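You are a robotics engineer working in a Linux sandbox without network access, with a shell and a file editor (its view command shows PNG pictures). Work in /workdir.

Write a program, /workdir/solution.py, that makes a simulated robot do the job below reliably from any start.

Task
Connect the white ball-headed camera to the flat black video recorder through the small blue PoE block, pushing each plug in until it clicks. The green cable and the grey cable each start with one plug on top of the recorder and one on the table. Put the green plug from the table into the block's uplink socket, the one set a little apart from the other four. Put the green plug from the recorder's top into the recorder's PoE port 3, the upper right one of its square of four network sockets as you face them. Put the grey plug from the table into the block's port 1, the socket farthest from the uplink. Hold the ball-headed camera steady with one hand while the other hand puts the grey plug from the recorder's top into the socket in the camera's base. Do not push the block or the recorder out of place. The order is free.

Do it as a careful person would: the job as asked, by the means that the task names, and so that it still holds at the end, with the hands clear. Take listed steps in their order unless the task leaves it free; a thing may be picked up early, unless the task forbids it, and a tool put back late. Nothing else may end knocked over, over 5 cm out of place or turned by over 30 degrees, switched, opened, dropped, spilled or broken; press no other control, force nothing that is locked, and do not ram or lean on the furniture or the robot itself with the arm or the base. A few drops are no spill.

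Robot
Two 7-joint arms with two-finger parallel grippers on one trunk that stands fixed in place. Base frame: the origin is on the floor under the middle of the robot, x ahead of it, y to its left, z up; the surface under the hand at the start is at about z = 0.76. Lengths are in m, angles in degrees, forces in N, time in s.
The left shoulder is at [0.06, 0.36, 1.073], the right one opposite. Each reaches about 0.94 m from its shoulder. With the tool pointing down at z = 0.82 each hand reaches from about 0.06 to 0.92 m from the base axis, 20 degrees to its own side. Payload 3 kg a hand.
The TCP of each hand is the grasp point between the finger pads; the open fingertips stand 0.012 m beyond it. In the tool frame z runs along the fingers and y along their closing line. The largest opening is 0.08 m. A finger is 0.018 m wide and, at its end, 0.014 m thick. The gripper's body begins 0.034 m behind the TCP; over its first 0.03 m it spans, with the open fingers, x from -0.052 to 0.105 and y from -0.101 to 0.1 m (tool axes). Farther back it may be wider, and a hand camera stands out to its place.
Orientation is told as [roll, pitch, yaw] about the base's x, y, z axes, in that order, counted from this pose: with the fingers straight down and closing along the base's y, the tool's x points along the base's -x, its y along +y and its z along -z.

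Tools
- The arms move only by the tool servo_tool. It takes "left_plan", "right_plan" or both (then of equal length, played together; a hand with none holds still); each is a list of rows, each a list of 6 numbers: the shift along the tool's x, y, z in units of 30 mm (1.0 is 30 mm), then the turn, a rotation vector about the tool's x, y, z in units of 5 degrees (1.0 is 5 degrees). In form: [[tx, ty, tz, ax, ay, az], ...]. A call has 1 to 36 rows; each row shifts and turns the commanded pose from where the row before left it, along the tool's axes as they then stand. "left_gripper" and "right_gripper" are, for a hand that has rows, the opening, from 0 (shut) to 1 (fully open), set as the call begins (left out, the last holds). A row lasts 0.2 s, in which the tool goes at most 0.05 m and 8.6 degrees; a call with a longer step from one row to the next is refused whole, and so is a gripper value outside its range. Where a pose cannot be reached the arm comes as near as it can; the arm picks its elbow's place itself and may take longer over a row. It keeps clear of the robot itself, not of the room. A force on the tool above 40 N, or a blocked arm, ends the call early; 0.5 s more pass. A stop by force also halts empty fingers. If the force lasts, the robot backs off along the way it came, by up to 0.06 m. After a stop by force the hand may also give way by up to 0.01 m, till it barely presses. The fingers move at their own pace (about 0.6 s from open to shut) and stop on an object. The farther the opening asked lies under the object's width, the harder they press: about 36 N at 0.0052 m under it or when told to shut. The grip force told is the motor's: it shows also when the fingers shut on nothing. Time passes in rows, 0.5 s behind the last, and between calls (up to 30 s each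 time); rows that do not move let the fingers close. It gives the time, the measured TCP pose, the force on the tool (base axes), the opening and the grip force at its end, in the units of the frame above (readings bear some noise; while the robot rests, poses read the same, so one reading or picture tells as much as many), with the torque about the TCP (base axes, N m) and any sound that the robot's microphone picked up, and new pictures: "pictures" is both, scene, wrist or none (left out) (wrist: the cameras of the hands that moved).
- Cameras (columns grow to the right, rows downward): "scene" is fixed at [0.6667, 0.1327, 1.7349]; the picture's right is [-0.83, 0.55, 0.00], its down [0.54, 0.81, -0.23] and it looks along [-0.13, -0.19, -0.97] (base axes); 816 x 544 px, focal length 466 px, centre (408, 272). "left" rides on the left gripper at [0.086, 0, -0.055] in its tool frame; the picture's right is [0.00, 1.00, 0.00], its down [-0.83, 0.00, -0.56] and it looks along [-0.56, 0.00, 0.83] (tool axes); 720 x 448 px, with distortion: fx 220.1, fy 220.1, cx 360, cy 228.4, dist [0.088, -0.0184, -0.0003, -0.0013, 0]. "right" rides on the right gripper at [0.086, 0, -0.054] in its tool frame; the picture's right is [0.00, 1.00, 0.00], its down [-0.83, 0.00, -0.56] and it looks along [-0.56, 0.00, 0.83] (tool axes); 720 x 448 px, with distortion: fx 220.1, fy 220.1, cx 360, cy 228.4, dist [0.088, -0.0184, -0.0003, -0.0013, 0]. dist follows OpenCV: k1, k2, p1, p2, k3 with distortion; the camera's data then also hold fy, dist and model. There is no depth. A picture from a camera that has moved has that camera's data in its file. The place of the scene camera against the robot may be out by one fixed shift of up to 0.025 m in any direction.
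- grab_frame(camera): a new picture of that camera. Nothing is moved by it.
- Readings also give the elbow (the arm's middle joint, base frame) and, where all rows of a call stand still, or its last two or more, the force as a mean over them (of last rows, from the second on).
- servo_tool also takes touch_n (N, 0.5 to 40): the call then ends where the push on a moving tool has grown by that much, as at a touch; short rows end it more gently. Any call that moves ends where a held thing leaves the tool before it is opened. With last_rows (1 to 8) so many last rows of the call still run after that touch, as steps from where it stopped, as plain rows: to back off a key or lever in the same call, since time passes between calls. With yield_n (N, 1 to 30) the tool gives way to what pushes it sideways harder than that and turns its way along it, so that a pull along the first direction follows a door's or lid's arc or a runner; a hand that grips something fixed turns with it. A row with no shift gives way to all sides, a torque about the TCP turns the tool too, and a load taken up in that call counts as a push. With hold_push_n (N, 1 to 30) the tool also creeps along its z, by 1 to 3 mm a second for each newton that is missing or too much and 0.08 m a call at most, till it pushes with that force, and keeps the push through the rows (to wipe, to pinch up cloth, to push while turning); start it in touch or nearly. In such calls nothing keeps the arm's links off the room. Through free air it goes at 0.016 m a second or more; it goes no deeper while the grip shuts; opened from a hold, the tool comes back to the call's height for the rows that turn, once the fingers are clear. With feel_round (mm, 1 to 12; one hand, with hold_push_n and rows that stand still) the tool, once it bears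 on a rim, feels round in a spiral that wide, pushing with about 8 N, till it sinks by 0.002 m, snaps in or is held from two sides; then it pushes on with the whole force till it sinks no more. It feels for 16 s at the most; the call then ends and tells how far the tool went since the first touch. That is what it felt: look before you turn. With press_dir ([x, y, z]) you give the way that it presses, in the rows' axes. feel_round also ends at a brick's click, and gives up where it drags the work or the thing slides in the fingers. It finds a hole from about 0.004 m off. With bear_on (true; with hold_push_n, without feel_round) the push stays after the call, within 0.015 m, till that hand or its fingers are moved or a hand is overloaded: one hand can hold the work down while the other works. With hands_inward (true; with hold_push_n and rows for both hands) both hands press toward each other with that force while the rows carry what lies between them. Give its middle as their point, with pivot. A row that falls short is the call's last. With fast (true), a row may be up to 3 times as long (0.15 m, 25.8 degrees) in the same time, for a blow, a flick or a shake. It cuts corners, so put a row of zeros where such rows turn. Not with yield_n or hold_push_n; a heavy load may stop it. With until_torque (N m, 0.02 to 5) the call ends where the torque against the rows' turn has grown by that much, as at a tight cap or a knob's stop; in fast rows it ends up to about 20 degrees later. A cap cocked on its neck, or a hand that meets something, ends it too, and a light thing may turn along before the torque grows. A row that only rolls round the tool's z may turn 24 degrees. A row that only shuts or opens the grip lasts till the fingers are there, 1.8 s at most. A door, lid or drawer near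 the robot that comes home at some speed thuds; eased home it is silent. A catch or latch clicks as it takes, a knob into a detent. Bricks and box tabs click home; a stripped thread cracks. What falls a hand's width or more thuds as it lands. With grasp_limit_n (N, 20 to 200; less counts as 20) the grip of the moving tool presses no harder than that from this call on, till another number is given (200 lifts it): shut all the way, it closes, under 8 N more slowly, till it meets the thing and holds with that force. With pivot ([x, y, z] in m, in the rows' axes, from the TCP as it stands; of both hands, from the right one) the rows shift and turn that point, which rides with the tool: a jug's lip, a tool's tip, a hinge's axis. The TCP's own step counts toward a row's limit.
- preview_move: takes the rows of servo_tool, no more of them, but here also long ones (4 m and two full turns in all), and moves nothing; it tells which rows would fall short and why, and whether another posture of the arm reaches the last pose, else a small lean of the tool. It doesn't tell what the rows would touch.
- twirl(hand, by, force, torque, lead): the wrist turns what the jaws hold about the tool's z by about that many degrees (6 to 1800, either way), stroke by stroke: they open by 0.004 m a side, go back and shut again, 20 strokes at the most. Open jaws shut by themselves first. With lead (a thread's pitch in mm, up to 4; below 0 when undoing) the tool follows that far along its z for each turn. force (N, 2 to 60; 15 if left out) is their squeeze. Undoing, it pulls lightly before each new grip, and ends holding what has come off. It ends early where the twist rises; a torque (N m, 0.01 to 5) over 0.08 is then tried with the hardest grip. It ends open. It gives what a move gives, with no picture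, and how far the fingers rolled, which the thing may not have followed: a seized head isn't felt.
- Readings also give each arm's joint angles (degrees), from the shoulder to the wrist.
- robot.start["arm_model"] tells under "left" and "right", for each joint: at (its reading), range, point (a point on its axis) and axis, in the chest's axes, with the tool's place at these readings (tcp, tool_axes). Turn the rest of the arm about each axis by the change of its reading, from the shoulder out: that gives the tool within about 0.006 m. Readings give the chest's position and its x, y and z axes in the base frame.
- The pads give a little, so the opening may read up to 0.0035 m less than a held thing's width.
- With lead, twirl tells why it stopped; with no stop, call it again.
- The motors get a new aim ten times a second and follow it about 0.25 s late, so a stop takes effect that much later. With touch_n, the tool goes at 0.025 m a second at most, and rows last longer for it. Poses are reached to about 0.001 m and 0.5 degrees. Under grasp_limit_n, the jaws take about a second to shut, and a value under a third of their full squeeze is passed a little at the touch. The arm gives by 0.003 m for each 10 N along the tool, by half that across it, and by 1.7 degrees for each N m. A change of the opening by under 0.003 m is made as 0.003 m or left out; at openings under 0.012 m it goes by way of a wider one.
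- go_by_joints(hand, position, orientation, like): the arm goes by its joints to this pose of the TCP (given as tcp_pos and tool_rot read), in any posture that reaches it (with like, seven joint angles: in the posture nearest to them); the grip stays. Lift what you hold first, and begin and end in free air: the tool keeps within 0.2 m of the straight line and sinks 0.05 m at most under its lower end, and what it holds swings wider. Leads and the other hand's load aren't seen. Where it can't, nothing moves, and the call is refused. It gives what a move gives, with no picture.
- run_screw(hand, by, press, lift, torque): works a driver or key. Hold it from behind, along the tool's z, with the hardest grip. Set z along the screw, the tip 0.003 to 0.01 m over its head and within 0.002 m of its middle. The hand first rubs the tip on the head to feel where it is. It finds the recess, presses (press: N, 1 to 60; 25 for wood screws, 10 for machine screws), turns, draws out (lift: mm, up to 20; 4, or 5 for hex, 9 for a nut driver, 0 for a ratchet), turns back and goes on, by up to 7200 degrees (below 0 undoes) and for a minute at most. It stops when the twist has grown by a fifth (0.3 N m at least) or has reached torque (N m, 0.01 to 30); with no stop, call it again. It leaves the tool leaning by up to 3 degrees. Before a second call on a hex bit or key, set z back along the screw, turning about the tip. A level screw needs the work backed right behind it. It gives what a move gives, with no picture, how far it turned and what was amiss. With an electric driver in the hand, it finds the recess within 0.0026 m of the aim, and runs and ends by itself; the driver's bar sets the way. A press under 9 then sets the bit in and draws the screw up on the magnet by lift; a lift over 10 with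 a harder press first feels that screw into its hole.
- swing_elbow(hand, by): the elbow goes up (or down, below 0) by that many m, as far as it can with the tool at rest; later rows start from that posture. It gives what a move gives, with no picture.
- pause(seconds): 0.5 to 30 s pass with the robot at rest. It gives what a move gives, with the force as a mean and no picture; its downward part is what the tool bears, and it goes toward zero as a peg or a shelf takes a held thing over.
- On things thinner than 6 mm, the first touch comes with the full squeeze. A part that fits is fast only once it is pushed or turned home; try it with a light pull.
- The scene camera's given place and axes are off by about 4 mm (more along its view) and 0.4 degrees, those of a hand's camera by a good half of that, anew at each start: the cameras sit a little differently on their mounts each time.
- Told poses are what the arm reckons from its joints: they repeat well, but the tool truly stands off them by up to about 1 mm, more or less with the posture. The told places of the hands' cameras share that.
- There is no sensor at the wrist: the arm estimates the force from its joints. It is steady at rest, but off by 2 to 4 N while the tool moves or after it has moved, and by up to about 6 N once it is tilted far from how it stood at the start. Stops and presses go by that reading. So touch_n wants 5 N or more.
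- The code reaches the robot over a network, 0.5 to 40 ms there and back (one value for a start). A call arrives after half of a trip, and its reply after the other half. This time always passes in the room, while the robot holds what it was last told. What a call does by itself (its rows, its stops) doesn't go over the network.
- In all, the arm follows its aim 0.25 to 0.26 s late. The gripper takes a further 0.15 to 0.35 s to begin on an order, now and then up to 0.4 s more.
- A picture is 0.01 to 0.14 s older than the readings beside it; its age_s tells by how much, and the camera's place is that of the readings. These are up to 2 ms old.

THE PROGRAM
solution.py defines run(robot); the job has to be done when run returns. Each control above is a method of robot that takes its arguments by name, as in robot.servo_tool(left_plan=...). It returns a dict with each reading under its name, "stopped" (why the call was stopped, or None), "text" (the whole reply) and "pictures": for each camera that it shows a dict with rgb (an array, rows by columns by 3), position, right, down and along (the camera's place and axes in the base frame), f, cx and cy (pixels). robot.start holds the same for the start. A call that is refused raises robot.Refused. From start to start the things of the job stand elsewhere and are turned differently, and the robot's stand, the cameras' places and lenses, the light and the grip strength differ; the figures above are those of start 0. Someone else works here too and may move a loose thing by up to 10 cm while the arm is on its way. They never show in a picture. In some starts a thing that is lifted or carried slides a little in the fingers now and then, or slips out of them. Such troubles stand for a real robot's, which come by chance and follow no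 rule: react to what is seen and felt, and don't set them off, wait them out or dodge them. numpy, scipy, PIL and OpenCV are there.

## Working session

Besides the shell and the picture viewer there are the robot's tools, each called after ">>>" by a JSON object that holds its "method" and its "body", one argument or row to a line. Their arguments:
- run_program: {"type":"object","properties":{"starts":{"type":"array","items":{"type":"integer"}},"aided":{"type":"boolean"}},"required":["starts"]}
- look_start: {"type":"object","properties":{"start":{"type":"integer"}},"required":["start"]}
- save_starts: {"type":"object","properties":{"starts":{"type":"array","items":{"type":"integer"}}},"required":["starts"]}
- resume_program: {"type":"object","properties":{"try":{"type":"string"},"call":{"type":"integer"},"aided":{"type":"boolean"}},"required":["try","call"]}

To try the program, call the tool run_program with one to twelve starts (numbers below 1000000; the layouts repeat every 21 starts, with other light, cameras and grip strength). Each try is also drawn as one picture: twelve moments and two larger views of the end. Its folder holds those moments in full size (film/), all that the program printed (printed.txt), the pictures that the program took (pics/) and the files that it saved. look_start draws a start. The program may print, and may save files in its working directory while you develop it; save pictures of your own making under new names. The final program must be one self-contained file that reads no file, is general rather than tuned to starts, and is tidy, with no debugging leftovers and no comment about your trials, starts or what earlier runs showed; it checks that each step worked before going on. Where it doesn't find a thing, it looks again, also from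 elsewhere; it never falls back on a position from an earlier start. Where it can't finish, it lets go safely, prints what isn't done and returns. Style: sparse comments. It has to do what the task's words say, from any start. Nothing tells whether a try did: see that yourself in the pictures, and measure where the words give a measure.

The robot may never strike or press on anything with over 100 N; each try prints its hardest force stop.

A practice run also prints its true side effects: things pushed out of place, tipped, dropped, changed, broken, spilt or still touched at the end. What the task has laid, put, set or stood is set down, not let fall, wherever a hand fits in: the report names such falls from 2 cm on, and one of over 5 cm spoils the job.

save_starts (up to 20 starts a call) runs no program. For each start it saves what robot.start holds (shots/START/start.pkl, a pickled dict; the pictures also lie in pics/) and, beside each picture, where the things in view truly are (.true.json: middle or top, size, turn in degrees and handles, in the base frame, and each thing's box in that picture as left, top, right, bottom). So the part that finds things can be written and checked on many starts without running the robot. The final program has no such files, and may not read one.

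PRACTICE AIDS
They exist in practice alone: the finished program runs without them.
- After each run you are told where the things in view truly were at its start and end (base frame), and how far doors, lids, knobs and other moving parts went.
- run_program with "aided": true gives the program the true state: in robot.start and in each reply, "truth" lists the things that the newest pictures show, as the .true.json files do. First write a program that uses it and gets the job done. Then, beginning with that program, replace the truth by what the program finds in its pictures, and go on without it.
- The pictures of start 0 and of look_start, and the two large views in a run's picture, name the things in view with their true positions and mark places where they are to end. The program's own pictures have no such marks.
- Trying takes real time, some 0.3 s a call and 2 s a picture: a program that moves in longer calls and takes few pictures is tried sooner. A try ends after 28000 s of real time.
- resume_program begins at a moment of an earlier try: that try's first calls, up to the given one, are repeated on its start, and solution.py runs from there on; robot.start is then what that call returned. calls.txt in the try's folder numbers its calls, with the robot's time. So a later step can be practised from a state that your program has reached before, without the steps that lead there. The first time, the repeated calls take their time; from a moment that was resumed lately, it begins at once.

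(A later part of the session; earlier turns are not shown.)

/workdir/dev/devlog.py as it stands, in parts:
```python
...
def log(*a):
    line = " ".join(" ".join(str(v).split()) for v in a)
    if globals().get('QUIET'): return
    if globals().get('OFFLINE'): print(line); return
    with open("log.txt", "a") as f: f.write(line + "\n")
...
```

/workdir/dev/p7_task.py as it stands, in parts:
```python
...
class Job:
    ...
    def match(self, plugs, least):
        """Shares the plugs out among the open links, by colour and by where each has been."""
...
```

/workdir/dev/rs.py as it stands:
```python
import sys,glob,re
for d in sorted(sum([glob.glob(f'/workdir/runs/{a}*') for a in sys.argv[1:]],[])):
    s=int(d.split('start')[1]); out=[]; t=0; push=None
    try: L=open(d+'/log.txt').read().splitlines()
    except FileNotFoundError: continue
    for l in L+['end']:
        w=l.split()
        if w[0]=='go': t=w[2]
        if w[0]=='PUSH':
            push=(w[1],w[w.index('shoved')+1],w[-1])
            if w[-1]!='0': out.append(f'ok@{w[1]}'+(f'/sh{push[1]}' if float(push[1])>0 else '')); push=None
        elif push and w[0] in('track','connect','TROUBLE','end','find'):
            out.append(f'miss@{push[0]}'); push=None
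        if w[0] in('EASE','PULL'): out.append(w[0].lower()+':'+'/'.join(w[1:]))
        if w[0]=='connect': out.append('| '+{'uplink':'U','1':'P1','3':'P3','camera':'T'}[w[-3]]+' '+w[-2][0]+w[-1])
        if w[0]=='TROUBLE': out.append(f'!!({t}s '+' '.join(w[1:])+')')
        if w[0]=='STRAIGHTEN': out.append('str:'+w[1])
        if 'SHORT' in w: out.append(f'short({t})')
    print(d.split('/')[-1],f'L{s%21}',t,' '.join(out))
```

>>> {"method": "run_program", "body": {
  "starts": [139,140,141,142,143,144,145,146,148,151],
  "aided": true
}}

```text
start 139: the program ran to its end; ended at 253 s after 133 calls; force stops 0; side effects: none; picture: runs/040_start139/film.png
truly, at the start (base frame, m): second green network plug middle [0.77, 0.28, 0.765], turned -90.0 degrees; poe block uplink port middle [0.893, 0.309, 0.774], turned -90.0 degrees; first green network plug middle [0.742, -0.206, 0.813], turned -55.0 degrees; third poe port middle [0.675, -0.144, 0.791], turned -55.0 degrees; second grey network plug middle [0.74, 0.39, 0.765], turned -90.0 degrees; first poe block port middle [0.893, 0.399, 0.774], turned -90.0 degrees; turret camera middle [0.66, 0.12, 0.776], turned -90.0 degrees; first grey network plug middle [0.72, -0.08, 0.812], turned -90.0 degrees; turret camera network port middle [0.616, 0.12, 0.771], turned -90.0 degrees; first green network plug latch middle [0.752, -0.198, 0.818], turned to -0.0 degrees (shut 0.0, open 8.0); first grey network plug latch middle [0.733, -0.08, 0.816], turned to -0.0 degrees (shut 0.0, open 8.0); turret camera head middle [0.667, 0.12, 0.817], turned to -0.0 degrees (shut 0.0, open 60.0); recorder poe adapter lead middle [0.591, 0.467, 0.765]; recorder poe power plug middle [0.55, 0.51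, 0.765], turned 180.0 degrees; camera adapter lead middle [0.64, 0.473, 0.771]; alarm input terminal block middle [0.793, -0.343, 0.791], turned -55.0 degrees
truly, at the end (base frame, m): second green network plug middle [0.879, 0.31, 0.773], turned -91.0 degrees; first green network plug middle [0.661, -0.154, 0.79], turned -55.0 degrees; third poe port middle [0.675, -0.144, 0.791], turned -55.0 degrees; second grey network plug middle [0.881, 0.4, 0.773], turned -91.0 degrees; turret camera middle [0.66, 0.119, 0.776], turned -90.0 degrees; first grey network plug middle [0.598, 0.119, 0.77], turned -90.0 degrees; turret camera network port middle [0.615, 0.119, 0.771], turned -90.0 degrees; recorder poe power plug middle [0.55, 0.51, 0.765], turned 180.0 degrees; recorder poe adapter lead middle [0.591, 0.467, 0.765]; camera adapter lead middle [0.64, 0.473, 0.771]; first left outlet switch middle [0.586, 0.64, 0.801], turned to 12.0 degrees (shut -12.0, open 12.0); recorder poe adapter middle [0.63, 0.624, 0.809], turned -90.0 degrees; camera lead splitter middle [0.405, -0.66, 0.765], turned -90.0 degrees; camera power lead middle [0.398, -0.681, 0.766]; camera network lead middle [0.37, -0.68, 0.771]; camera power plug middle [0.72, 0.49, 0.765], turned 180.0 degrees
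truly, parts that move: first green network plug latch turns from 0 (shut) to 8 (open) degrees: -0 at the start, -0 to -0 on the way, -0 at the end; first grey network plug latch turns from 0 (shut) to 8 (open) degrees: -0 at the start, -0 to -0 on the way, -0 at the end; turret camera head turns from 0 (shut) to 60 (open) degrees: -0 at the start, -0 to 0.2 on the way, 0 at the end; second green network plug latch turns from 0 (shut) to 8 (open) degrees: -0 at the start, -0 to -0 on the way, -0 at the end; second grey network plug latch turns from 0 (shut) to 8 (open) degrees: -0 at the start, -0 to -0 on the way, -0 at the end; first blue network plug latch turns from 0 (shut) to 8 (open) degrees: -0 at the start, -0 to -0 on the way, -0 at the end; second blue network plug latch turns from 0 (shut) to 8 (open) degrees: -0 at the start, -0 to -0 on the way, -0 at the end; first left outlet switch turns from -12 (shut) to 12 (open) degrees: 12 at the start, 12 to 12 on the way, 12 at the end

start 140: the program ran to its end; ended at 274 s after 139 calls; force stops 0; side effects: none; picture: runs/040_start140/film.png
truly, at the start (base frame, m): second green network plug middle [0.72, 0.18, 0.765], turned -90.0 degrees; poe block uplink port middle [0.843, 0.209, 0.774], turned -90.0 degrees; first green network plug middle [0.692, -0.306, 0.813], turned -55.0 degrees; second grey network plug middle [0.69, 0.29, 0.765], turned -90.0 degrees; first poe block port middle [0.843, 0.299, 0.774], turned -90.0 degrees; turret camera middle [0.61, 0.02, 0.776], turned -90.0 degrees; first grey network plug middle [0.67, -0.18, 0.812], turned -90.0 degrees; turret camera network port middle [0.566, 0.02, 0.771], turned -90.0 degrees; first grey network plug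 latch middle [0.684, -0.18, 0.816], turned to -0.0 degrees (shut 0.0, open 8.0); turret camera head middle [0.617, 0.02, 0.817], turned to -0.0 degrees (shut 0.0, open 60.0); camera adapter lead middle [0.59, 0.373, 0.771]; recorder poe adapter lead middle [0.541, 0.368, 0.765]; first green network plug latch middle [0.702, -0.298, 0.818], turned to -0.0 degrees (shut 0.0, open 8.0); second grey network plug latch middle [0.704, 0.29, 0.77], turned to -0.0 degrees (shut 0.0, open 8.0); grey network cable middle [0.62, 0.0, 0.768]; camera power plug middle [0.67, 0.39, 0.765], turned 180.0 degrees
truly, at the end (base frame, m): second green network plug middle [0.827, 0.209, 0.773], turned -90.0 degrees; poe block uplink port middle [0.845, 0.209, 0.774], turned -90.0 degrees; first green network plug middle [0.611, -0.254, 0.79], turned -55.0 degrees; third poe port middle [0.625, -0.244, 0.791], turned -55.0 degrees; second grey network plug middle [0.827, 0.299, 0.773], turned -90.0 degrees; first poe block port middle [0.844, 0.299, 0.774], turned -90.0 degrees; turret camera middle [0.611, 0.02, 0.776], turned -90.0 degrees; first grey network plug middle [0.549, 0.02, 0.77], turned -90.0 degrees; turret camera network port middle [0.566, 0.02, 0.771], turned -90.0 degrees; recorder poe power plug middle [0.5, 0.41, 0.765], turned 180.0 degrees; first left outlet switch middle [0.536, 0.54, 0.801], turned to 12.0 degrees (shut -12.0, open 12.0); recorder poe adapter middle [0.58, 0.524, 0.809], turned -90.0 degrees; recorder poe adapter lead middle [0.541, 0.368, 0.765]; camera adapter lead middle [0.59, 0.373, 0.771]; camera power plug middle [0.67, 0.39, 0.765], turned 180.0 degrees; camera adapter middle [0.72, 0.528, 0.805], turned -90.0 degrees
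truly, parts that move: first grey network plug latch turns from 0 (shut) to 8 (open) degrees: -0 at the start, -0 to -0 on the way, -0 at the end; turret camera head turns from 0 (shut) to 60 (open) degrees: -0 at the start, -0.2 to -0 on the way, -0.2 at the end; first green network plug latch turns from 0 (shut) to 8 (open) degrees: -0 at the start, -0 to -0 on the way, -0 at the end; second grey network plug latch turns from 0 (shut) to 8 (open) degrees: -0 at the start, -0 to -0 on the way, -0 at the end; second green network plug latch turns from 0 (shut) to 8 (open) degrees: -0 at the start, -0 to -0 on the way, -0 at the end; first blue network plug latch turns from 0 (shut) to 8 (open) degrees: -0 at the start, -0 to -0 on the way, -0 at the end; second blue network plug latch turns from 0 (shut) to 8 (open) degrees: -0 at the start, -0 to -0 on the way, -0 at the end; first left outlet switch turns from -12 (shut) to 12 (open) degrees: 12 at the start, 12 to 12 on the way, 12 at the end
Trouble with the grey plug from the table in the block's port 1: the plug slipped out of the fingers.

start 141: the program ran to its end; ended at 240 s after 123 calls; force stops 0; side effects: none; picture: runs/040_start141/film.png
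truly, at the start (base frame, m): second green network plug middle [0.77, 0.28, 0.765], turned -90.0 degrees; poe block uplink port middle [0.893, 0.309, 0.774], turned -90.0 degrees; first green network plug middle [0.742, -0.206, 0.813], turned -55.0 degrees; third poe port middle [0.675, -0.144, 0.791], turned -55.0 degrees; second grey network plug middle [0.74, 0.39, 0.765], turned -90.0 degrees; first poe block port middle [0.893, 0.399, 0.774], turned -90.0 degrees; turret camera middle [0.66, 0.12, 0.776], turned -90.0 degrees; first grey network plug middle [0.72, -0.08, 0.812], turned -90.0 degrees; turret camera network port middle [0.616, 0.12, 0.771], turned -90.0 degrees; first grey network plug latch middle [0.733, -0.08, 0.816], turned to -0.0 degrees (shut 0.0, open 8.0); first green network plug latch middle [0.752, -0.198, 0.818], turned to -0.0 degrees (shut 0.0, open 8.0); recorder poe adapter lead middle [0.591, 0.467, 0.765]; recorder poe power plug middle [0.55, 0.51, 0.765], turned 180.0 degrees; turret camera head middle [0.667, 0.12, 0.817], turned to -0.0 degrees (shut 0.0, open 60.0); camera adapter lead middle [0.64, 0.473, 0.771]; green network cable middle [0.809, -0.028, 0.79]
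truly, at the end (base frame, m): second green network plug middle [0.876, 0.309, 0.773], turned -90.0 degrees; first green network plug middle [0.661, -0.154, 0.79], turned -55.0 degrees; third poe port middle [0.675, -0.144, 0.791], turned -55.0 degrees; second grey network plug middle [0.876, 0.399, 0.773], turned -90.0 degrees; turret camera middle [0.66, 0.12, 0.776], turned -90.0 degrees; first grey network plug middle [0.598, 0.12, 0.77], turned -90.0 degrees; turret camera network port middle [0.615, 0.12, 0.771], turned -90.0 degrees; recorder poe power plug middle [0.55, 0.51, 0.765], turned 180.0 degrees; recorder poe adapter lead middle [0.591, 0.467, 0.765]; camera adapter lead middle [0.64, 0.473, 0.771]; first left outlet switch middle [0.586, 0.64, 0.801], turned to 12.0 degrees (shut -12.0, open 12.0); recorder poe adapter middle [0.63, 0.624, 0.809], turned -90.0 degrees; camera lead splitter middle [0.405, -0.66, 0.765], turned -90.0 degrees; camera power lead middle [0.398, -0.681, 0.766]; camera network lead middle [0.37, -0.68, 0.771]; camera power plug middle [0.72, 0.49, 0.765], turned 180.0 degrees
truly, parts that move: first grey network plug latch turns from 0 (shut) to 8 (open) degrees: -0 at the start, -0 to -0 on the way, -0 at the end; first green network plug latch turns from 0 (shut) to 8 (open) degrees: -0 at the start, -0 to -0 on the way, -0 at the end; turret camera head turns from 0 (shut) to 60 (open) degrees: -0 at the start, -0 to 0.1 on the way, 0 at the end; second green network plug latch turns from 0 (shut) to 8 (open) degrees: -0 at the start, -0 to -0 on the way, -0 at the end; second grey network plug latch turns from 0 (shut) to 8 (open) degrees: -0 at the start, -0 to -0 on the way, -0 at the end; second blue network plug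 latch turns from 0 (shut) to 8 (open) degrees: -0 at the start, -0 to -0 on the way, -0 at the end; first blue network plug latch turns from 0 (shut) to 8 (open) degrees: -0 at the start, -0 to -0 on the way, -0 at the end; first left outlet switch turns from -12 (shut) to 12 (open) degrees: 12 at the start, 12 to 12 on the way, 12 at the end

start 142: the program ran to its end; ended at 241 s after 124 calls; force stops 0; side effects: none; picture: runs/040_start142/film.png
truly, at the start (base frame, m): second green network plug middle [0.72, 0.18, 0.765], turned -90.0 degrees; poe block uplink port middle [0.843, 0.209, 0.774], turned -90.0 degrees; first green network plug middle [0.692, -0.306, 0.813], turned -55.0 degrees; third poe port middle [0.625, -0.244, 0.791], turned -55.0 degrees; second grey network plug middle [0.69, 0.29, 0.765], turned -90.0 degrees; first poe block port middle [0.843, 0.299, 0.774], turned -90.0 degrees; turret camera middle [0.61, 0.02, 0.776], turned -90.0 degrees; first grey network plug middle [0.67, -0.18, 0.812], turned -90.0 degrees; turret camera network port middle [0.566, 0.02, 0.771], turned -90.0 degrees; first grey network plug latch middle [0.683, -0.18, 0.816], turned to -0.0 degrees (shut 0.0, open 8.0); turret camera head middle [0.617, 0.02, 0.817], turned to -0.0 degrees (shut 0.0, open 60.0); first green network plug latch middle [0.702, -0.298, 0.818], turned to -0.0 degrees (shut 0.0, open 8.0); grey network cable middle [0.62, 0.0, 0.768]; green network cable middle [0.759, -0.128, 0.79]; camera adapter lead middle [0.59, 0.373, 0.771]; recorder poe adapter lead middle [0.541, 0.367, 0.765]
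truly, at the end (base frame, m): second green network plug middle [0.827, 0.208, 0.773], turned -90.0 degrees; poe block uplink port middle [0.845, 0.208, 0.774], turned -90.0 degrees; first green network plug middle [0.61, -0.254, 0.79], turned -55.0 degrees; third poe port middle [0.625, -0.244, 0.791], turned -55.0 degrees; second grey network plug middle [0.827, 0.298, 0.773], turned -90.0 degrees; first poe block port middle [0.844, 0.298, 0.774], turned -90.0 degrees; turret camera middle [0.61, 0.019, 0.776], turned -90.0 degrees; first grey network plug middle [0.548, 0.019, 0.77], turned -90.0 degrees; turret camera network port middle [0.566, 0.019, 0.771], turned -90.0 degrees; recorder poe power plug middle [0.5, 0.41, 0.765], turned 180.0 degrees; first left outlet switch middle [0.536, 0.54, 0.801], turned to 12.0 degrees (shut -12.0, open 12.0); recorder poe adapter middle [0.58, 0.524, 0.809], turned -90.0 degrees; recorder poe adapter lead middle [0.541, 0.367, 0.765]; camera adapter lead middle [0.59, 0.373, 0.771]; camera power plug middle [0.67, 0.39, 0.765], turned 180.0 degrees; camera adapter middle [0.72, 0.528, 0.805], turned -90.0 degrees
truly, parts that move: first grey network plug latch turns from 0 (shut) to 8 (open) degrees: -0 at the start, -0 to 4.4 on the way, -0 at the end; turret camera head turns from 0 (shut) to 60 (open) degrees: -0 at the start, -0.1 to -0 on the way, -0.1 at the end; first green network plug latch turns from 0 (shut) to 8 (open) degrees: -0 at the start, -0 to -0 on the way, -0 at the end; second green network plug latch turns from 0 (shut) to 8 (open) degrees: -0 at the start, -0 to -0 on the way, -0 at the end; second grey network plug latch turns from 0 (shut) to 8 (open) degrees: -0 at the start, -0 to -0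 on the way, -0 at the end; first blue network plug latch turns from 0 (shut) to 8 (open) degrees: -0 at the start, -0 to -0 on the way, -0 at the end; second blue network plug latch turns from 0 (shut) to 8 (open) degrees: -0 at the start, -0 to -0 on the way, -0 at the end; first left outlet switch turns from -12 (shut) to 12 (open) degrees: 12 at the start, 12 to 12 on the way, 12 at the end

start 143: the program ran to its end; ended at 251 s after 133 calls; force stops 0; side effects: none; picture: runs/040_start143/film.png
truly, at the start (base frame, m): second green network plug middle [0.72, 0.18, 0.765], turned -90.0 degrees; poe block uplink port middle [0.843, 0.209, 0.774], turned -90.0 degrees; first green network plug middle [0.692, -0.306, 0.813], turned -55.0 degrees; third poe port middle [0.625, -0.244, 0.791], turned -55.0 degrees; second grey network plug middle [0.69, 0.29, 0.765], turned -90.0 degrees; first poe block port middle [0.843, 0.299, 0.774], turned -90.0 degrees; turret camera middle [0.61, 0.02, 0.776], turned -90.0 degrees; first grey network plug middle [0.67, -0.18, 0.812], turned -90.0 degrees; turret camera network port middle [0.566, 0.02, 0.771], turned -90.0 degrees; recorder poe adapter lead middle [0.541, 0.368, 0.765]; recorder poe power plug middle [0.5, 0.41, 0.765], turned 180.0 degrees; camera adapter lead middle [0.59, 0.373, 0.771]; first green network plug latch middle [0.702, -0.298, 0.818], turned to -0.0 degrees (shut 0.0, open 8.0); first grey network plug latch middle [0.684, -0.18, 0.816], turned to -0.0 degrees (shut 0.0, open 8.0); second grey network plug latch middle [0.704, 0.29, 0.77], turned to -0.0 degrees (shut 0.0, open 8.0); camera power plug middle [0.67, 0.39, 0.765], turned 180.0 degrees
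truly, at the end (base frame, m): second green network plug middle [0.829, 0.208, 0.773], turned -89.0 degrees; poe block uplink port middle [0.846, 0.208, 0.774], turned -89.0 degrees; first green network plug middle [0.611, -0.254, 0.79], turned -55.0 degrees; third poe port middle [0.625, -0.244, 0.791], turned -55.0 degrees; second grey network plug middle [0.826, 0.298, 0.773], turned -89.0 degrees; first poe block port middle [0.844, 0.298, 0.774], turned -89.0 degrees; turret camera middle [0.61, 0.02, 0.776], turned -90.0 degrees; first grey network plug middle [0.548, 0.02, 0.77], turned -90.0 degrees; turret camera network port middle [0.566, 0.02, 0.771], turned -90.0 degrees; recorder poe power plug middle [0.5, 0.41, 0.765], turned 180.0 degrees; first left outlet switch middle [0.536, 0.54, 0.801], turned to 12.0 degrees (shut -12.0, open 12.0); recorder poe adapter middle [0.58, 0.524, 0.809], turned -90.0 degrees; recorder poe adapter lead middle [0.541, 0.368, 0.765]; camera adapter lead middle [0.59, 0.373, 0.771]; camera power plug middle [0.67, 0.39, 0.765], turned 180.0 degrees; second left outlet switch middle [0.676, 0.54, 0.801], turned to 12.0 degrees (shut -12.0, open 12.0)
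truly, parts that move: first green network plug latch turns from 0 (shut) to 8 (open) degrees: -0 at the start, -0 to -0 on the way, -0 at the end; first grey network plug latch turns from 0 (shut) to 8 (open) degrees: -0 at the start, -0 to -0 on the way, -0 at the end; second grey network plug latch turns from 0 (shut) to 8 (open) degrees: -0 at the start, -0 to -0 on the way, -0 at the end; second green network plug latch turns from 0 (shut) to 8 (open) degrees: -0 at the start, -0 to -0 on the way, -0 at the end; turret camera head turns from 0 (shut) to 60 (open) degrees: -0 at the start, -0.2 to -0 on the way, -0.2 at the end; first blue network plug latch turns from 0 (shut) to 8 (open) degrees: -0 at the start, -0 to -0 on the way, -0 at the end; second blue network plug latch turns from 0 (shut) to 8 (open) degrees: -0 at the start, -0 to -0 on the way, -0 at the end; first left outlet switch turns from -12 (shut) to 12 (open) degrees: 12 at the start, 12 to 12 on the way, 12 at the end

start 144: the program ran to its end; ended at 262 s after 146 calls; force stops 0; side effects: none; picture: runs/040_start144/film.png
truly, at the start (base frame, m): second green network plug middle [0.72, 0.18, 0.765], turned -90.0 degrees; poe block uplink port middle [0.843, 0.209, 0.774], turned -90.0 degrees; first green network plug middle [0.692, -0.306, 0.813], turned -55.0 degrees; third poe port middle [0.625, -0.244, 0.791], turned -55.0 degrees; second grey network plug middle [0.69, 0.29, 0.765], turned -90.0 degrees; first poe block port middle [0.843, 0.299, 0.774], turned -90.0 degrees; turret camera middle [0.61, 0.02, 0.776], turned -90.0 degrees; first grey network plug middle [0.67, -0.18, 0.812], turned -90.0 degrees; turret camera network port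 middle [0.566, 0.02, 0.771], turned -90.0 degrees; first grey network plug latch middle [0.683, -0.18, 0.816], turned to -0.0 degrees (shut 0.0, open 8.0); first green network plug latch middle [0.702, -0.298, 0.818], turned to -0.0 degrees (shut 0.0, open 8.0); recorder poe adapter lead middle [0.541, 0.367, 0.765]; camera adapter lead middle [0.59, 0.373, 0.771]; recorder poe power plug middle [0.5, 0.41, 0.765], turned 180.0 degrees; second grey network plug latch middle [0.704, 0.29, 0.77], turned to -0.0 degrees (shut 0.0, open 8.0); turret camera head middle [0.617, 0.02, 0.817], turned to -0.0 degrees (shut 0.0, open 60.0)
truly, at the end (base frame, m): second green network plug middle [0.825, 0.209, 0.773], turned -90.0 degrees; first green network plug middle [0.611, -0.254, 0.79], turned -55.0 degrees; third poe port middle [0.625, -0.244, 0.791], turned -55.0 degrees; second grey network plug middle [0.825, 0.299, 0.773], turned -90.0 degrees; first poe block port middle [0.843, 0.299, 0.774], turned -90.0 degrees; turret camera middle [0.61, 0.02, 0.776], turned -90.0 degrees; first grey network plug middle [0.548, 0.02, 0.77], turned -90.0 degrees; turret camera network port middle [0.566, 0.02, 0.771], turned -90.0 degrees; recorder poe power plug middle [0.5, 0.41, 0.765], turned 180.0 degrees; first left outlet switch middle [0.536, 0.54, 0.801], turned to 12.0 degrees (shut -12.0, open 12.0); recorder poe adapter middle [0.58, 0.524, 0.809], turned -90.0 degrees; recorder poe adapter lead middle [0.541, 0.367, 0.765]; camera adapter lead middle [0.59, 0.373, 0.771]; camera power plug middle [0.67, 0.39, 0.765], turned 180.0 degrees; second left outlet switch middle [0.676, 0.54, 0.801], turned to 12.0 degrees (shut -12.0, open 12.0); camera adapter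 middle [0.72, 0.528, 0.805], turned -90.0 degrees
truly, parts that move: first grey network plug latch turns from 0 (shut) to 8 (open) degrees: -0 at the start, -0 to -0 on the way, -0 at the end; first green network plug latch turns from 0 (shut) to 8 (open) degrees: -0 at the start, -0 to -0 on the way, -0 at the end; second grey network plug latch turns from 0 (shut) to 8 (open) degrees: -0 at the start, -0 to -0 on the way, -0 at the end; turret camera head turns from 0 (shut) to 60 (open) degrees: -0 at the start, -0 to -0 on the way, -0 at the end; second green network plug latch turns from 0 (shut) to 8 (open) degrees: -0 at the start, -0 to -0 on the way, -0 at the end; first blue network plug latch turns from 0 (shut) to 8 (open) degrees: -0 at the start, -0 to -0 on the way, -0 at the end; second blue network plug latch turns from 0 (shut) to 8 (open) degrees: -0 at the start, -0 to -0 on the way, -0 at the end; second left outlet switch turns from -12 (shut) to 12 (open) degrees: 12 at the start, 12 to 12 on the way, 12 at the end

start 145: the program ran to its end; ended at 248 s after 133 calls; force stops 0; side effects: none; picture: runs/040_start145/film.png
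truly, at the start (base frame, m): second green network plug middle [0.72, 0.18, 0.765], turned -90.0 degrees; poe block uplink port middle [0.843, 0.209, 0.774], turned -90.0 degrees; first green network plug middle [0.692, -0.306, 0.813], turned -55.0 degrees; third poe port middle [0.625, -0.244, 0.791], turned -55.0 degrees; second grey network plug middle [0.69, 0.29, 0.765], turned -90.0 degrees; first poe block port middle [0.843, 0.299, 0.774], turned -90.0 degrees; turret camera middle [0.61, 0.02, 0.776], turned -90.0 degrees; first grey network plug middle [0.67, -0.18, 0.812], turned -90.0 degrees; turret camera network port middle [0.566, 0.02, 0.771], turned -90.0 degrees; first green network plug latch middle [0.702, -0.298, 0.818], turned to -0.0 degrees (shut 0.0, open 8.0); first grey network plug latch middle [0.684, -0.18, 0.816], turned to -0.0 degrees (shut 0.0, open 8.0); video recorder middle [0.804, -0.276, 0.783], turned -55.0 degrees; green network cable middle [0.759, -0.128, 0.79]; alarm input terminal block middle [0.743, -0.443, 0.791], turned -55.0 degrees; alarm output terminal block middle [0.743, -0.443, 0.777], turned -55.0 degrees; turret camera head middle [0.617, 0.02, 0.817], turned to -0.0 degrees (shut 0.0, open 60.0)
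truly, at the end (base frame, m): second green network plug middle [0.828, 0.21, 0.773], turned -91.0 degrees; poe block uplink port middle [0.846, 0.209, 0.774], turned -91.0 degrees; first green network plug middle [0.611, -0.254, 0.79], turned -55.0 degrees; third poe port middle [0.625, -0.244, 0.791], turned -55.0 degrees; second grey network plug middle [0.83, 0.3, 0.773], turned -91.0 degrees; turret camera middle [0.611, 0.02, 0.776], turned -90.0 degrees; first grey network plug middle [0.549, 0.02, 0.77], turned -90.0 degrees; turret camera network port middle [0.566, 0.02, 0.771], turned -90.0 degrees; recorder poe adapter lead middle [0.541, 0.368, 0.765]; camera adapter lead middle [0.59, 0.373, 0.771]; camera power plug middle [0.67, 0.39, 0.765], turned 180.0 degrees; alarm input terminal block middle [0.743, -0.443, 0.791], turned -55.0 degrees; alarm output terminal block middle [0.743, -0.443, 0.777], turned -55.0 degrees; recorder power plug middle [0.7, -0.64, 0.765], turned 0.0 degrees; camera lead splitter middle [0.355, -0.76, 0.765], turned -90.0 degrees; camera power lead middle [0.348, -0.781, 0.766]
truly, parts that move: first green network plug latch turns from 0 (shut) to 8 (open) degrees: -0 at the start, -0 to -0 on the way, -0 at the end; first grey network plug latch turns from 0 (shut) to 8 (open) degrees: -0 at the start, -0 to -0 on the way, -0 at the end; turret camera head turns from 0 (shut) to 60 (open) degrees: -0 at the start, -0 to 0.2 on the way, -0 at the end; second green network plug latch turns from 0 (shut) to 8 (open) degrees: -0 at the start, -0 to -0 on the way, -0 at the end; second grey network plug latch turns from 0 (shut) to 8 (open) degrees: -0 at the start, -0 to -0 on the way, -0 at the end; first blue network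 plug latch turns from 0 (shut) to 8 (open) degrees: -0 at the start, -0 to -0 on the way, -0 at the end; second blue network plug latch turns from 0 (shut) to 8 (open) degrees: -0 at the start, -0 to -0 on the way, -0 at the end; first left outlet switch turns from -12 (shut) to 12 (open) degrees: 12 at the start, 12 to 12 on the way, 12 at the end

start 146: the program ran to its end; ended at 236 s after 124 calls; force stops 0; side effects: none; picture: runs/040_start146/film.png
truly, at the start (base frame, m): second green network plug middle [0.72, 0.18, 0.765], turned -90.0 degrees; poe block uplink port middle [0.843, 0.209, 0.774], turned -90.0 degrees; first green network plug middle [0.692, -0.306, 0.813], turned -55.0 degrees; third poe port middle [0.625, -0.244, 0.791], turned -55.0 degrees; second grey network plug middle [0.69, 0.29, 0.765], turned -90.0 degrees; first poe block port middle [0.843, 0.299, 0.774], turned -90.0 degrees; turret camera middle [0.61, 0.02, 0.776], turned -90.0 degrees; first grey network plug middle [0.67, -0.18, 0.812], turned -90.0 degrees; turret camera network port middle [0.566, 0.02, 0.771], turned -90.0 degrees; turret camera head middle [0.617, 0.02, 0.817], turned to -0.0 degrees (shut 0.0, open 60.0); first grey network plug latch middle [0.683, -0.18, 0.816], turned to -0.0 degrees (shut 0.0, open 8.0); recorder poe adapter lead middle [0.541, 0.367, 0.765]; camera adapter lead middle [0.59, 0.373, 0.771]; first green network plug latch middle [0.702, -0.298, 0.818], turned to -0.0 degrees (shut 0.0, open 8.0); recorder poe power plug middle [0.5, 0.41, 0.765], turned 180.0 degrees; camera power plug middle [0.67, 0.39, 0.765], turned 180.0 degrees
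truly, at the end (base frame, m): second green network plug middle [0.827, 0.209, 0.773], turned -90.0 degrees; first green network plug middle [0.611, -0.254, 0.79], turned -55.0 degrees; third poe port middle [0.625, -0.244, 0.791], turned -55.0 degrees; second grey network plug middle [0.827, 0.299, 0.773], turned -90.0 degrees; first poe block port middle [0.845, 0.299, 0.774], turned -90.0 degrees; turret camera middle [0.61, 0.02, 0.776], turned -90.0 degrees; first grey network plug middle [0.548, 0.02, 0.77], turned -90.0 degrees; turret camera network port middle [0.566, 0.02, 0.771], turned -90.0 degrees; recorder poe power plug middle [0.5, 0.41, 0.765], turned 180.0 degrees; first left outlet switch middle [0.536, 0.54, 0.801], turned to 12.0 degrees (shut -12.0, open 12.0); recorder poe adapter middle [0.58, 0.524, 0.809], turned -90.0 degrees; recorder poe adapter lead middle [0.541, 0.367, 0.765]; camera adapter lead middle [0.59, 0.373, 0.771]; camera power plug middle [0.67, 0.39, 0.765], turned 180.0 degrees; alarm input terminal block middle [0.743, -0.443, 0.791], turned -55.0 degrees; alarm output terminal block middle [0.743, -0.443, 0.777], turned -55.0 degrees
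truly, parts that move: turret camera head turns from 0 (shut) to 60 (open) degrees: -0 at the start, -0.1 to -0 on the way, -0.1 at the end; first grey network plug latch turns from 0 (shut) to 8 (open) degrees: -0 at the start, -0 to 3.2 on the way, -0 at the end; first green network plug latch turns from 0 (shut) to 8 (open) degrees: -0 at the start, -0 to -0 on the way, -0 at the end; second green network plug latch turns from 0 (shut) to 8 (open) degrees: -0 at the start, -0 to -0 on the way, -0 at the end; second grey network plug latch turns from 0 (shut) to 8 (open) degrees: -0 at the start, -0 to -0 on the way, -0 at the end; first blue network plug latch turns from 0 (shut) to 8 (open) degrees: -0 at the start, -0 to -0 on the way, -0 at the end; second blue network plug latch turns from 0 (shut) to 8 (open) degrees: -0 at the start, -0 to -0 on the way, -0 at the end; first left outlet switch turns from -12 (shut) to 12 (open) degrees: 12 at the start, 12 to 12 on the way, 12 at the end

start 148: the program ran to its end; ended at 247 s after 134 calls; force stops 0; side effects: none; picture: runs/040_start148/film.png
truly, at the start (base frame, m): second green network plug middle [0.72, 0.13, 0.765], turned -90.0 degrees; poe block uplink port middle [0.843, 0.159, 0.774], turned -90.0 degrees; first green network plug middle [0.691, -0.356, 0.813], turned -55.0 degrees; third poe port middle [0.625, -0.294, 0.791], turned -55.0 degrees; second grey network plug middle [0.69, 0.24, 0.765], turned -90.0 degrees; first poe block port middle [0.843, 0.249, 0.774], turned -90.0 degrees; turret camera middle [0.604, -0.022, 0.776], turned 85.0 degrees; first grey network plug middle [0.67, -0.23, 0.812], turned -91.0 degrees; grey network cable middle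 [0.593, -0.192, 0.78]; first grey network plug latch middle [0.683, -0.23, 0.817], turned to -0.0 degrees (shut 0.0, open 8.0); turret camera head middle [0.597, -0.021, 0.817], turned to -0.0 degrees (shut 0.0, open 60.0); camera adapter lead middle [0.588, 0.32, 0.771]; first green network plug latch middle [0.702, -0.348, 0.819], turned to -0.0 degrees (shut 0.0, open 8.0); recorder poe adapter lead middle [0.541, 0.317, 0.765]; recorder poe power plug middle [0.5, 0.36, 0.765], turned 180.0 degrees; second grey network plug latch middle [0.704, 0.24, 0.77], turned to -0.0 degrees (shut 0.0, open 8.0)
truly, at the end (base frame, m): second green network plug middle [0.826, 0.159, 0.773], turned -90.0 degrees; poe block uplink port middle [0.843, 0.159, 0.774], turned -90.0 degrees; first green network plug middle [0.61, -0.304, 0.79], turned -55.0 degrees; third poe port middle [0.625, -0.294, 0.791], turned -55.0 degrees; second grey network plug middle [0.826, 0.249, 0.773], turned -90.0 degrees; first poe block port middle [0.843, 0.249, 0.774], turned -90.0 degrees; turret camera middle [0.604, -0.022, 0.776], turned 84.0 degrees; first grey network plug middle [0.665, -0.028, 0.77], turned 84.0 degrees; first left outlet switch middle [0.536, 0.49, 0.801], turned to 12.0 degrees (shut -12.0, open 12.0); recorder poe adapter middle [0.58, 0.474, 0.809], turned -90.0 degrees; recorder poe power plug middle [0.5, 0.36, 0.765], turned 180.0 degrees; recorder poe adapter lead middle [0.541, 0.317, 0.765]; camera adapter lead middle [0.588, 0.32, 0.771]; second left outlet switch middle [0.676, 0.49, 0.801], turned to 12.0 degrees (shut -12.0, open 12.0); camera power plug middle [0.67, 0.34, 0.765], turned 180.0 degrees; camera adapter middle [0.72, 0.478, 0.805],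 turned -90.0 degrees
truly, parts that move: first grey network plug latch turns from 0 (shut) to 8 (open) degrees: -0 at the start, -0 to 3.1 on the way, -0 at the end; turret camera head turns from 0 (shut) to 60 (open) degrees: -0 at the start, -0 to 0.6 on the way, 0.5 at the end; first green network plug latch turns from 0 (shut) to 8 (open) degrees: -0 at the start, -0 to -0 on the way, -0 at the end; second grey network plug latch turns from 0 (shut) to 8 (open) degrees: -0 at the start, -0 to -0 on the way, -0 at the end; second green network plug latch turns from 0 (shut) to 8 (open) degrees: -0 at the start, -0 to -0 on the way, -0 at the end; first blue network plug latch turns from 0 (shut) to 8 (open) degrees: -0 at the start, -0 to -0 on the way, -0 at the end; second blue network plug latch turns from 0 (shut) to 8 (open) degrees: -0 at the start, -0 to -0 on the way, -0 at the end; first left outlet switch turns from -12 (shut) to 12 (open) degrees: 12 at the start, 12 to 12 on the way, 12 at the end

start 151: the program ran to its end; ended at 240 s after 123 calls; force stops 0; side effects: none; picture: runs/040_start151/film.png
truly, at the start (base frame, m): second green network plug middle [0.82, 0.18, 0.765], turned -90.0 degrees; poe block uplink port middle [0.943, 0.209, 0.774], turned -90.0 degrees; first green network plug middle [0.792, -0.306, 0.813], turned -55.0 degrees; third poe port middle [0.725, -0.244, 0.791], turned -55.0 degrees; second grey network plug middle [0.79, 0.29, 0.765], turned -90.0 degrees; first poe block port middle [0.943, 0.299, 0.774], turned -90.0 degrees; turret camera middle [0.71, 0.02, 0.776], turned -90.0 degrees; first grey network plug middle [0.77, -0.18, 0.812], turned -90.0 degrees; turret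 camera network port middle [0.666, 0.02, 0.771], turned -90.0 degrees; recorder poe adapter lead middle [0.641, 0.368, 0.765]; first grey network plug latch middle [0.784, -0.18, 0.816], turned to -0.0 degrees (shut 0.0, open 8.0); camera adapter lead middle [0.69, 0.373, 0.771]; recorder poe power plug middle [0.6, 0.41, 0.765], turned 180.0 degrees; turret camera head middle [0.717, 0.02, 0.817], turned to -0.0 degrees (shut 0.0, open 60.0); first green network plug latch middle [0.802, -0.298, 0.818], turned to -0.0 degrees (shut 0.0, open 8.0); second grey network plug latch middle [0.804, 0.29, 0.77], turned to -0.0 degrees (shut 0.0, open 8.0)
truly, at the end (base frame, m): second green network plug middle [0.926, 0.209, 0.773], turned -90.0 degrees; first green network plug middle [0.711, -0.254, 0.79], turned -55.0 degrees; third poe port middle [0.725, -0.244, 0.791], turned -55.0 degrees; second grey network plug middle [0.926, 0.299, 0.773], turned -90.0 degrees; turret camera middle [0.71, 0.02, 0.776], turned -90.0 degrees; first grey network plug middle [0.648, 0.02, 0.77], turned -90.0 degrees; turret camera network port middle [0.666, 0.02, 0.771], turned -90.0 degrees; recorder poe power plug middle [0.6, 0.41, 0.765], turned 180.0 degrees; first left outlet switch middle [0.636, 0.54, 0.801], turned to 12.0 degrees (shut -12.0, open 12.0); recorder poe adapter lead middle [0.641, 0.368, 0.765]; recorder poe adapter middle [0.68, 0.524, 0.809], turned -90.0 degrees; camera adapter lead middle [0.69, 0.373, 0.771]; camera power plug middle [0.77, 0.39, 0.765], turned 180.0 degrees; camera lead splitter middle [0.455, -0.76, 0.765], turned -90.0 degrees; camera network lead middle [0.42, -0.78, 0.771]; camera power lead middle [0.448, -0.781, 0.766]
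truly, parts that move: first grey network plug latch turns from 0 (shut) to 8 (open) degrees: -0 at the start, -0 to -0 on the way, -0 at the end; turret camera head turns from 0 (shut) to 60 (open) degrees: -0 at the start, -0.2 to -0 on the way, -0 at the end; first green network plug latch turns from 0 (shut) to 8 (open) degrees: -0 at the start, -0 to -0 on the way, -0 at the end; second grey network plug latch turns from 0 (shut) to 8 (open) degrees: -0 at the start, -0 to -0 on the way, -0 at the end; second green network plug latch turns from 0 (shut) to 8 (open) degrees: -0 at the start, -0 to -0 on the way, -0 at the end; first blue network plug latch turns from 0 (shut) to 8 (open) degrees: -0 at the start, -0 to -0 on the way, -0 at the end; second blue network plug latch turns from 0 (shut) to 8 (open) degrees: -0 at the start, -0 to -0 on the way, -0 at the end; first left outlet switch turns from -12 (shut) to 12 (open) degrees: 12 at the start, 12 to 12 on the way, 12 at the end
```

```bash
cd /workdir; python3 dev/rs.py 040 | cut -c1-300; python3 - <<'E'
import glob,re,numpy as np
n=0
for d in sorted(glob.glob('/workdir/runs/0*')):
    try: L=open(d+'/log.txt').read().splitlines()
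    except: continue
    first={}; out=[]; n+=1
    for l in L:
        m=re.match(r'find (.*?) \[(.*?)\]',l)
        if m:
            v=np.array(m[2].split(),float); f=first.setdefault(m[1],v)
            if np.linalg.norm((v-f)[:2])>15: out.append((m[1],np.round(v-f)[[0,1,3]].tolist())); first[m[1]]=v
        if 'no longer' in l: out.append(l[8:40])
    if out: print(d[-13:],out[:3])
print(n)
E
```

```text
040_start139 L13 252.8 | U l14 ok@14/sh1.3 | P1 l14 miss@4 ok@14/sh2.3 | P3 r14 ok@14 | T r20 ok@14
040_start140 L14 273.6 | U l14 ok@14/sh1.4 | P1 l14 short(77.1) !!(77.1s the plug slipped out of the fingers) | P3 r14 ok@14 | T r20 ok@14 | P1 l14 ok@14/sh1.4
040_start141 L15 239.6 | U l14 ok@14/sh1.0 | P1 l14 ok@14 | P3 r14 ok@14 | T r20 ok@14
040_start142 L16 240.7 | U l14 ok@14/sh1.5 | P1 l14 ok@14/sh0.4 | P3 r14 ok@14 | T r20 ok@15
040_start143 L17 250.8 | U l14 ok@14/sh2.7 | P1 l14 ok@14 | P3 r14 str:0.4 ok@14 | T r20 ok@14
040_start144 L18 262.3 | U l14 miss@8 miss@4 ok@14/sh4.3 | P1 l14 ok@14 | P3 r14 ok@14 | T r20 ok@14
040_start145 L19 247.6 | U l14 ok@14/sh0.9 | P1 l14 miss@4 ok@14/sh1.7 | P3 r14 ok@14 | T r20 ok@14
040_start146 L20 236.4 | U l14 ok@14/sh1.0 | P1 l14 ok@14/sh0.8 | P3 r14 ok@14 | T r20 ok@15
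040_start148 L1 246.8 | U l14 ok@14/sh0.1 | P1 l14 ok@14 | P3 r14 miss@8 ok@14 | T r20 ok@15
040_start151 L4 240.0 | U l29 ok@14 | P1 l25 ok@14/sh0.7 | P3 r14 ok@14 | T r20 ok@14
ns/014_start8 [('camera', [-18.0, 134.0, -19.0]), 'the plug is no longer where it w', ('camera', [-10.0, 146.0, -11.0])]
s/016_start29 ['the camera is no longer where it']
s/017_start33 [('recorder', [-179.0, 77.0, -26.0])]
s/019_start10 ['the camera is no longer where it']
s/024_start42 ['the PoE block is no longer where', ('PoE block', [-122.0, -1.0, 9.0])]
/029_start113 ['the camera is no longer where it']
/036_start127 [('recorder', [12.0, 9.0, -3.0])]
/039_start127 [('camera', [41.0, -27.0, -25.0])]
146
```

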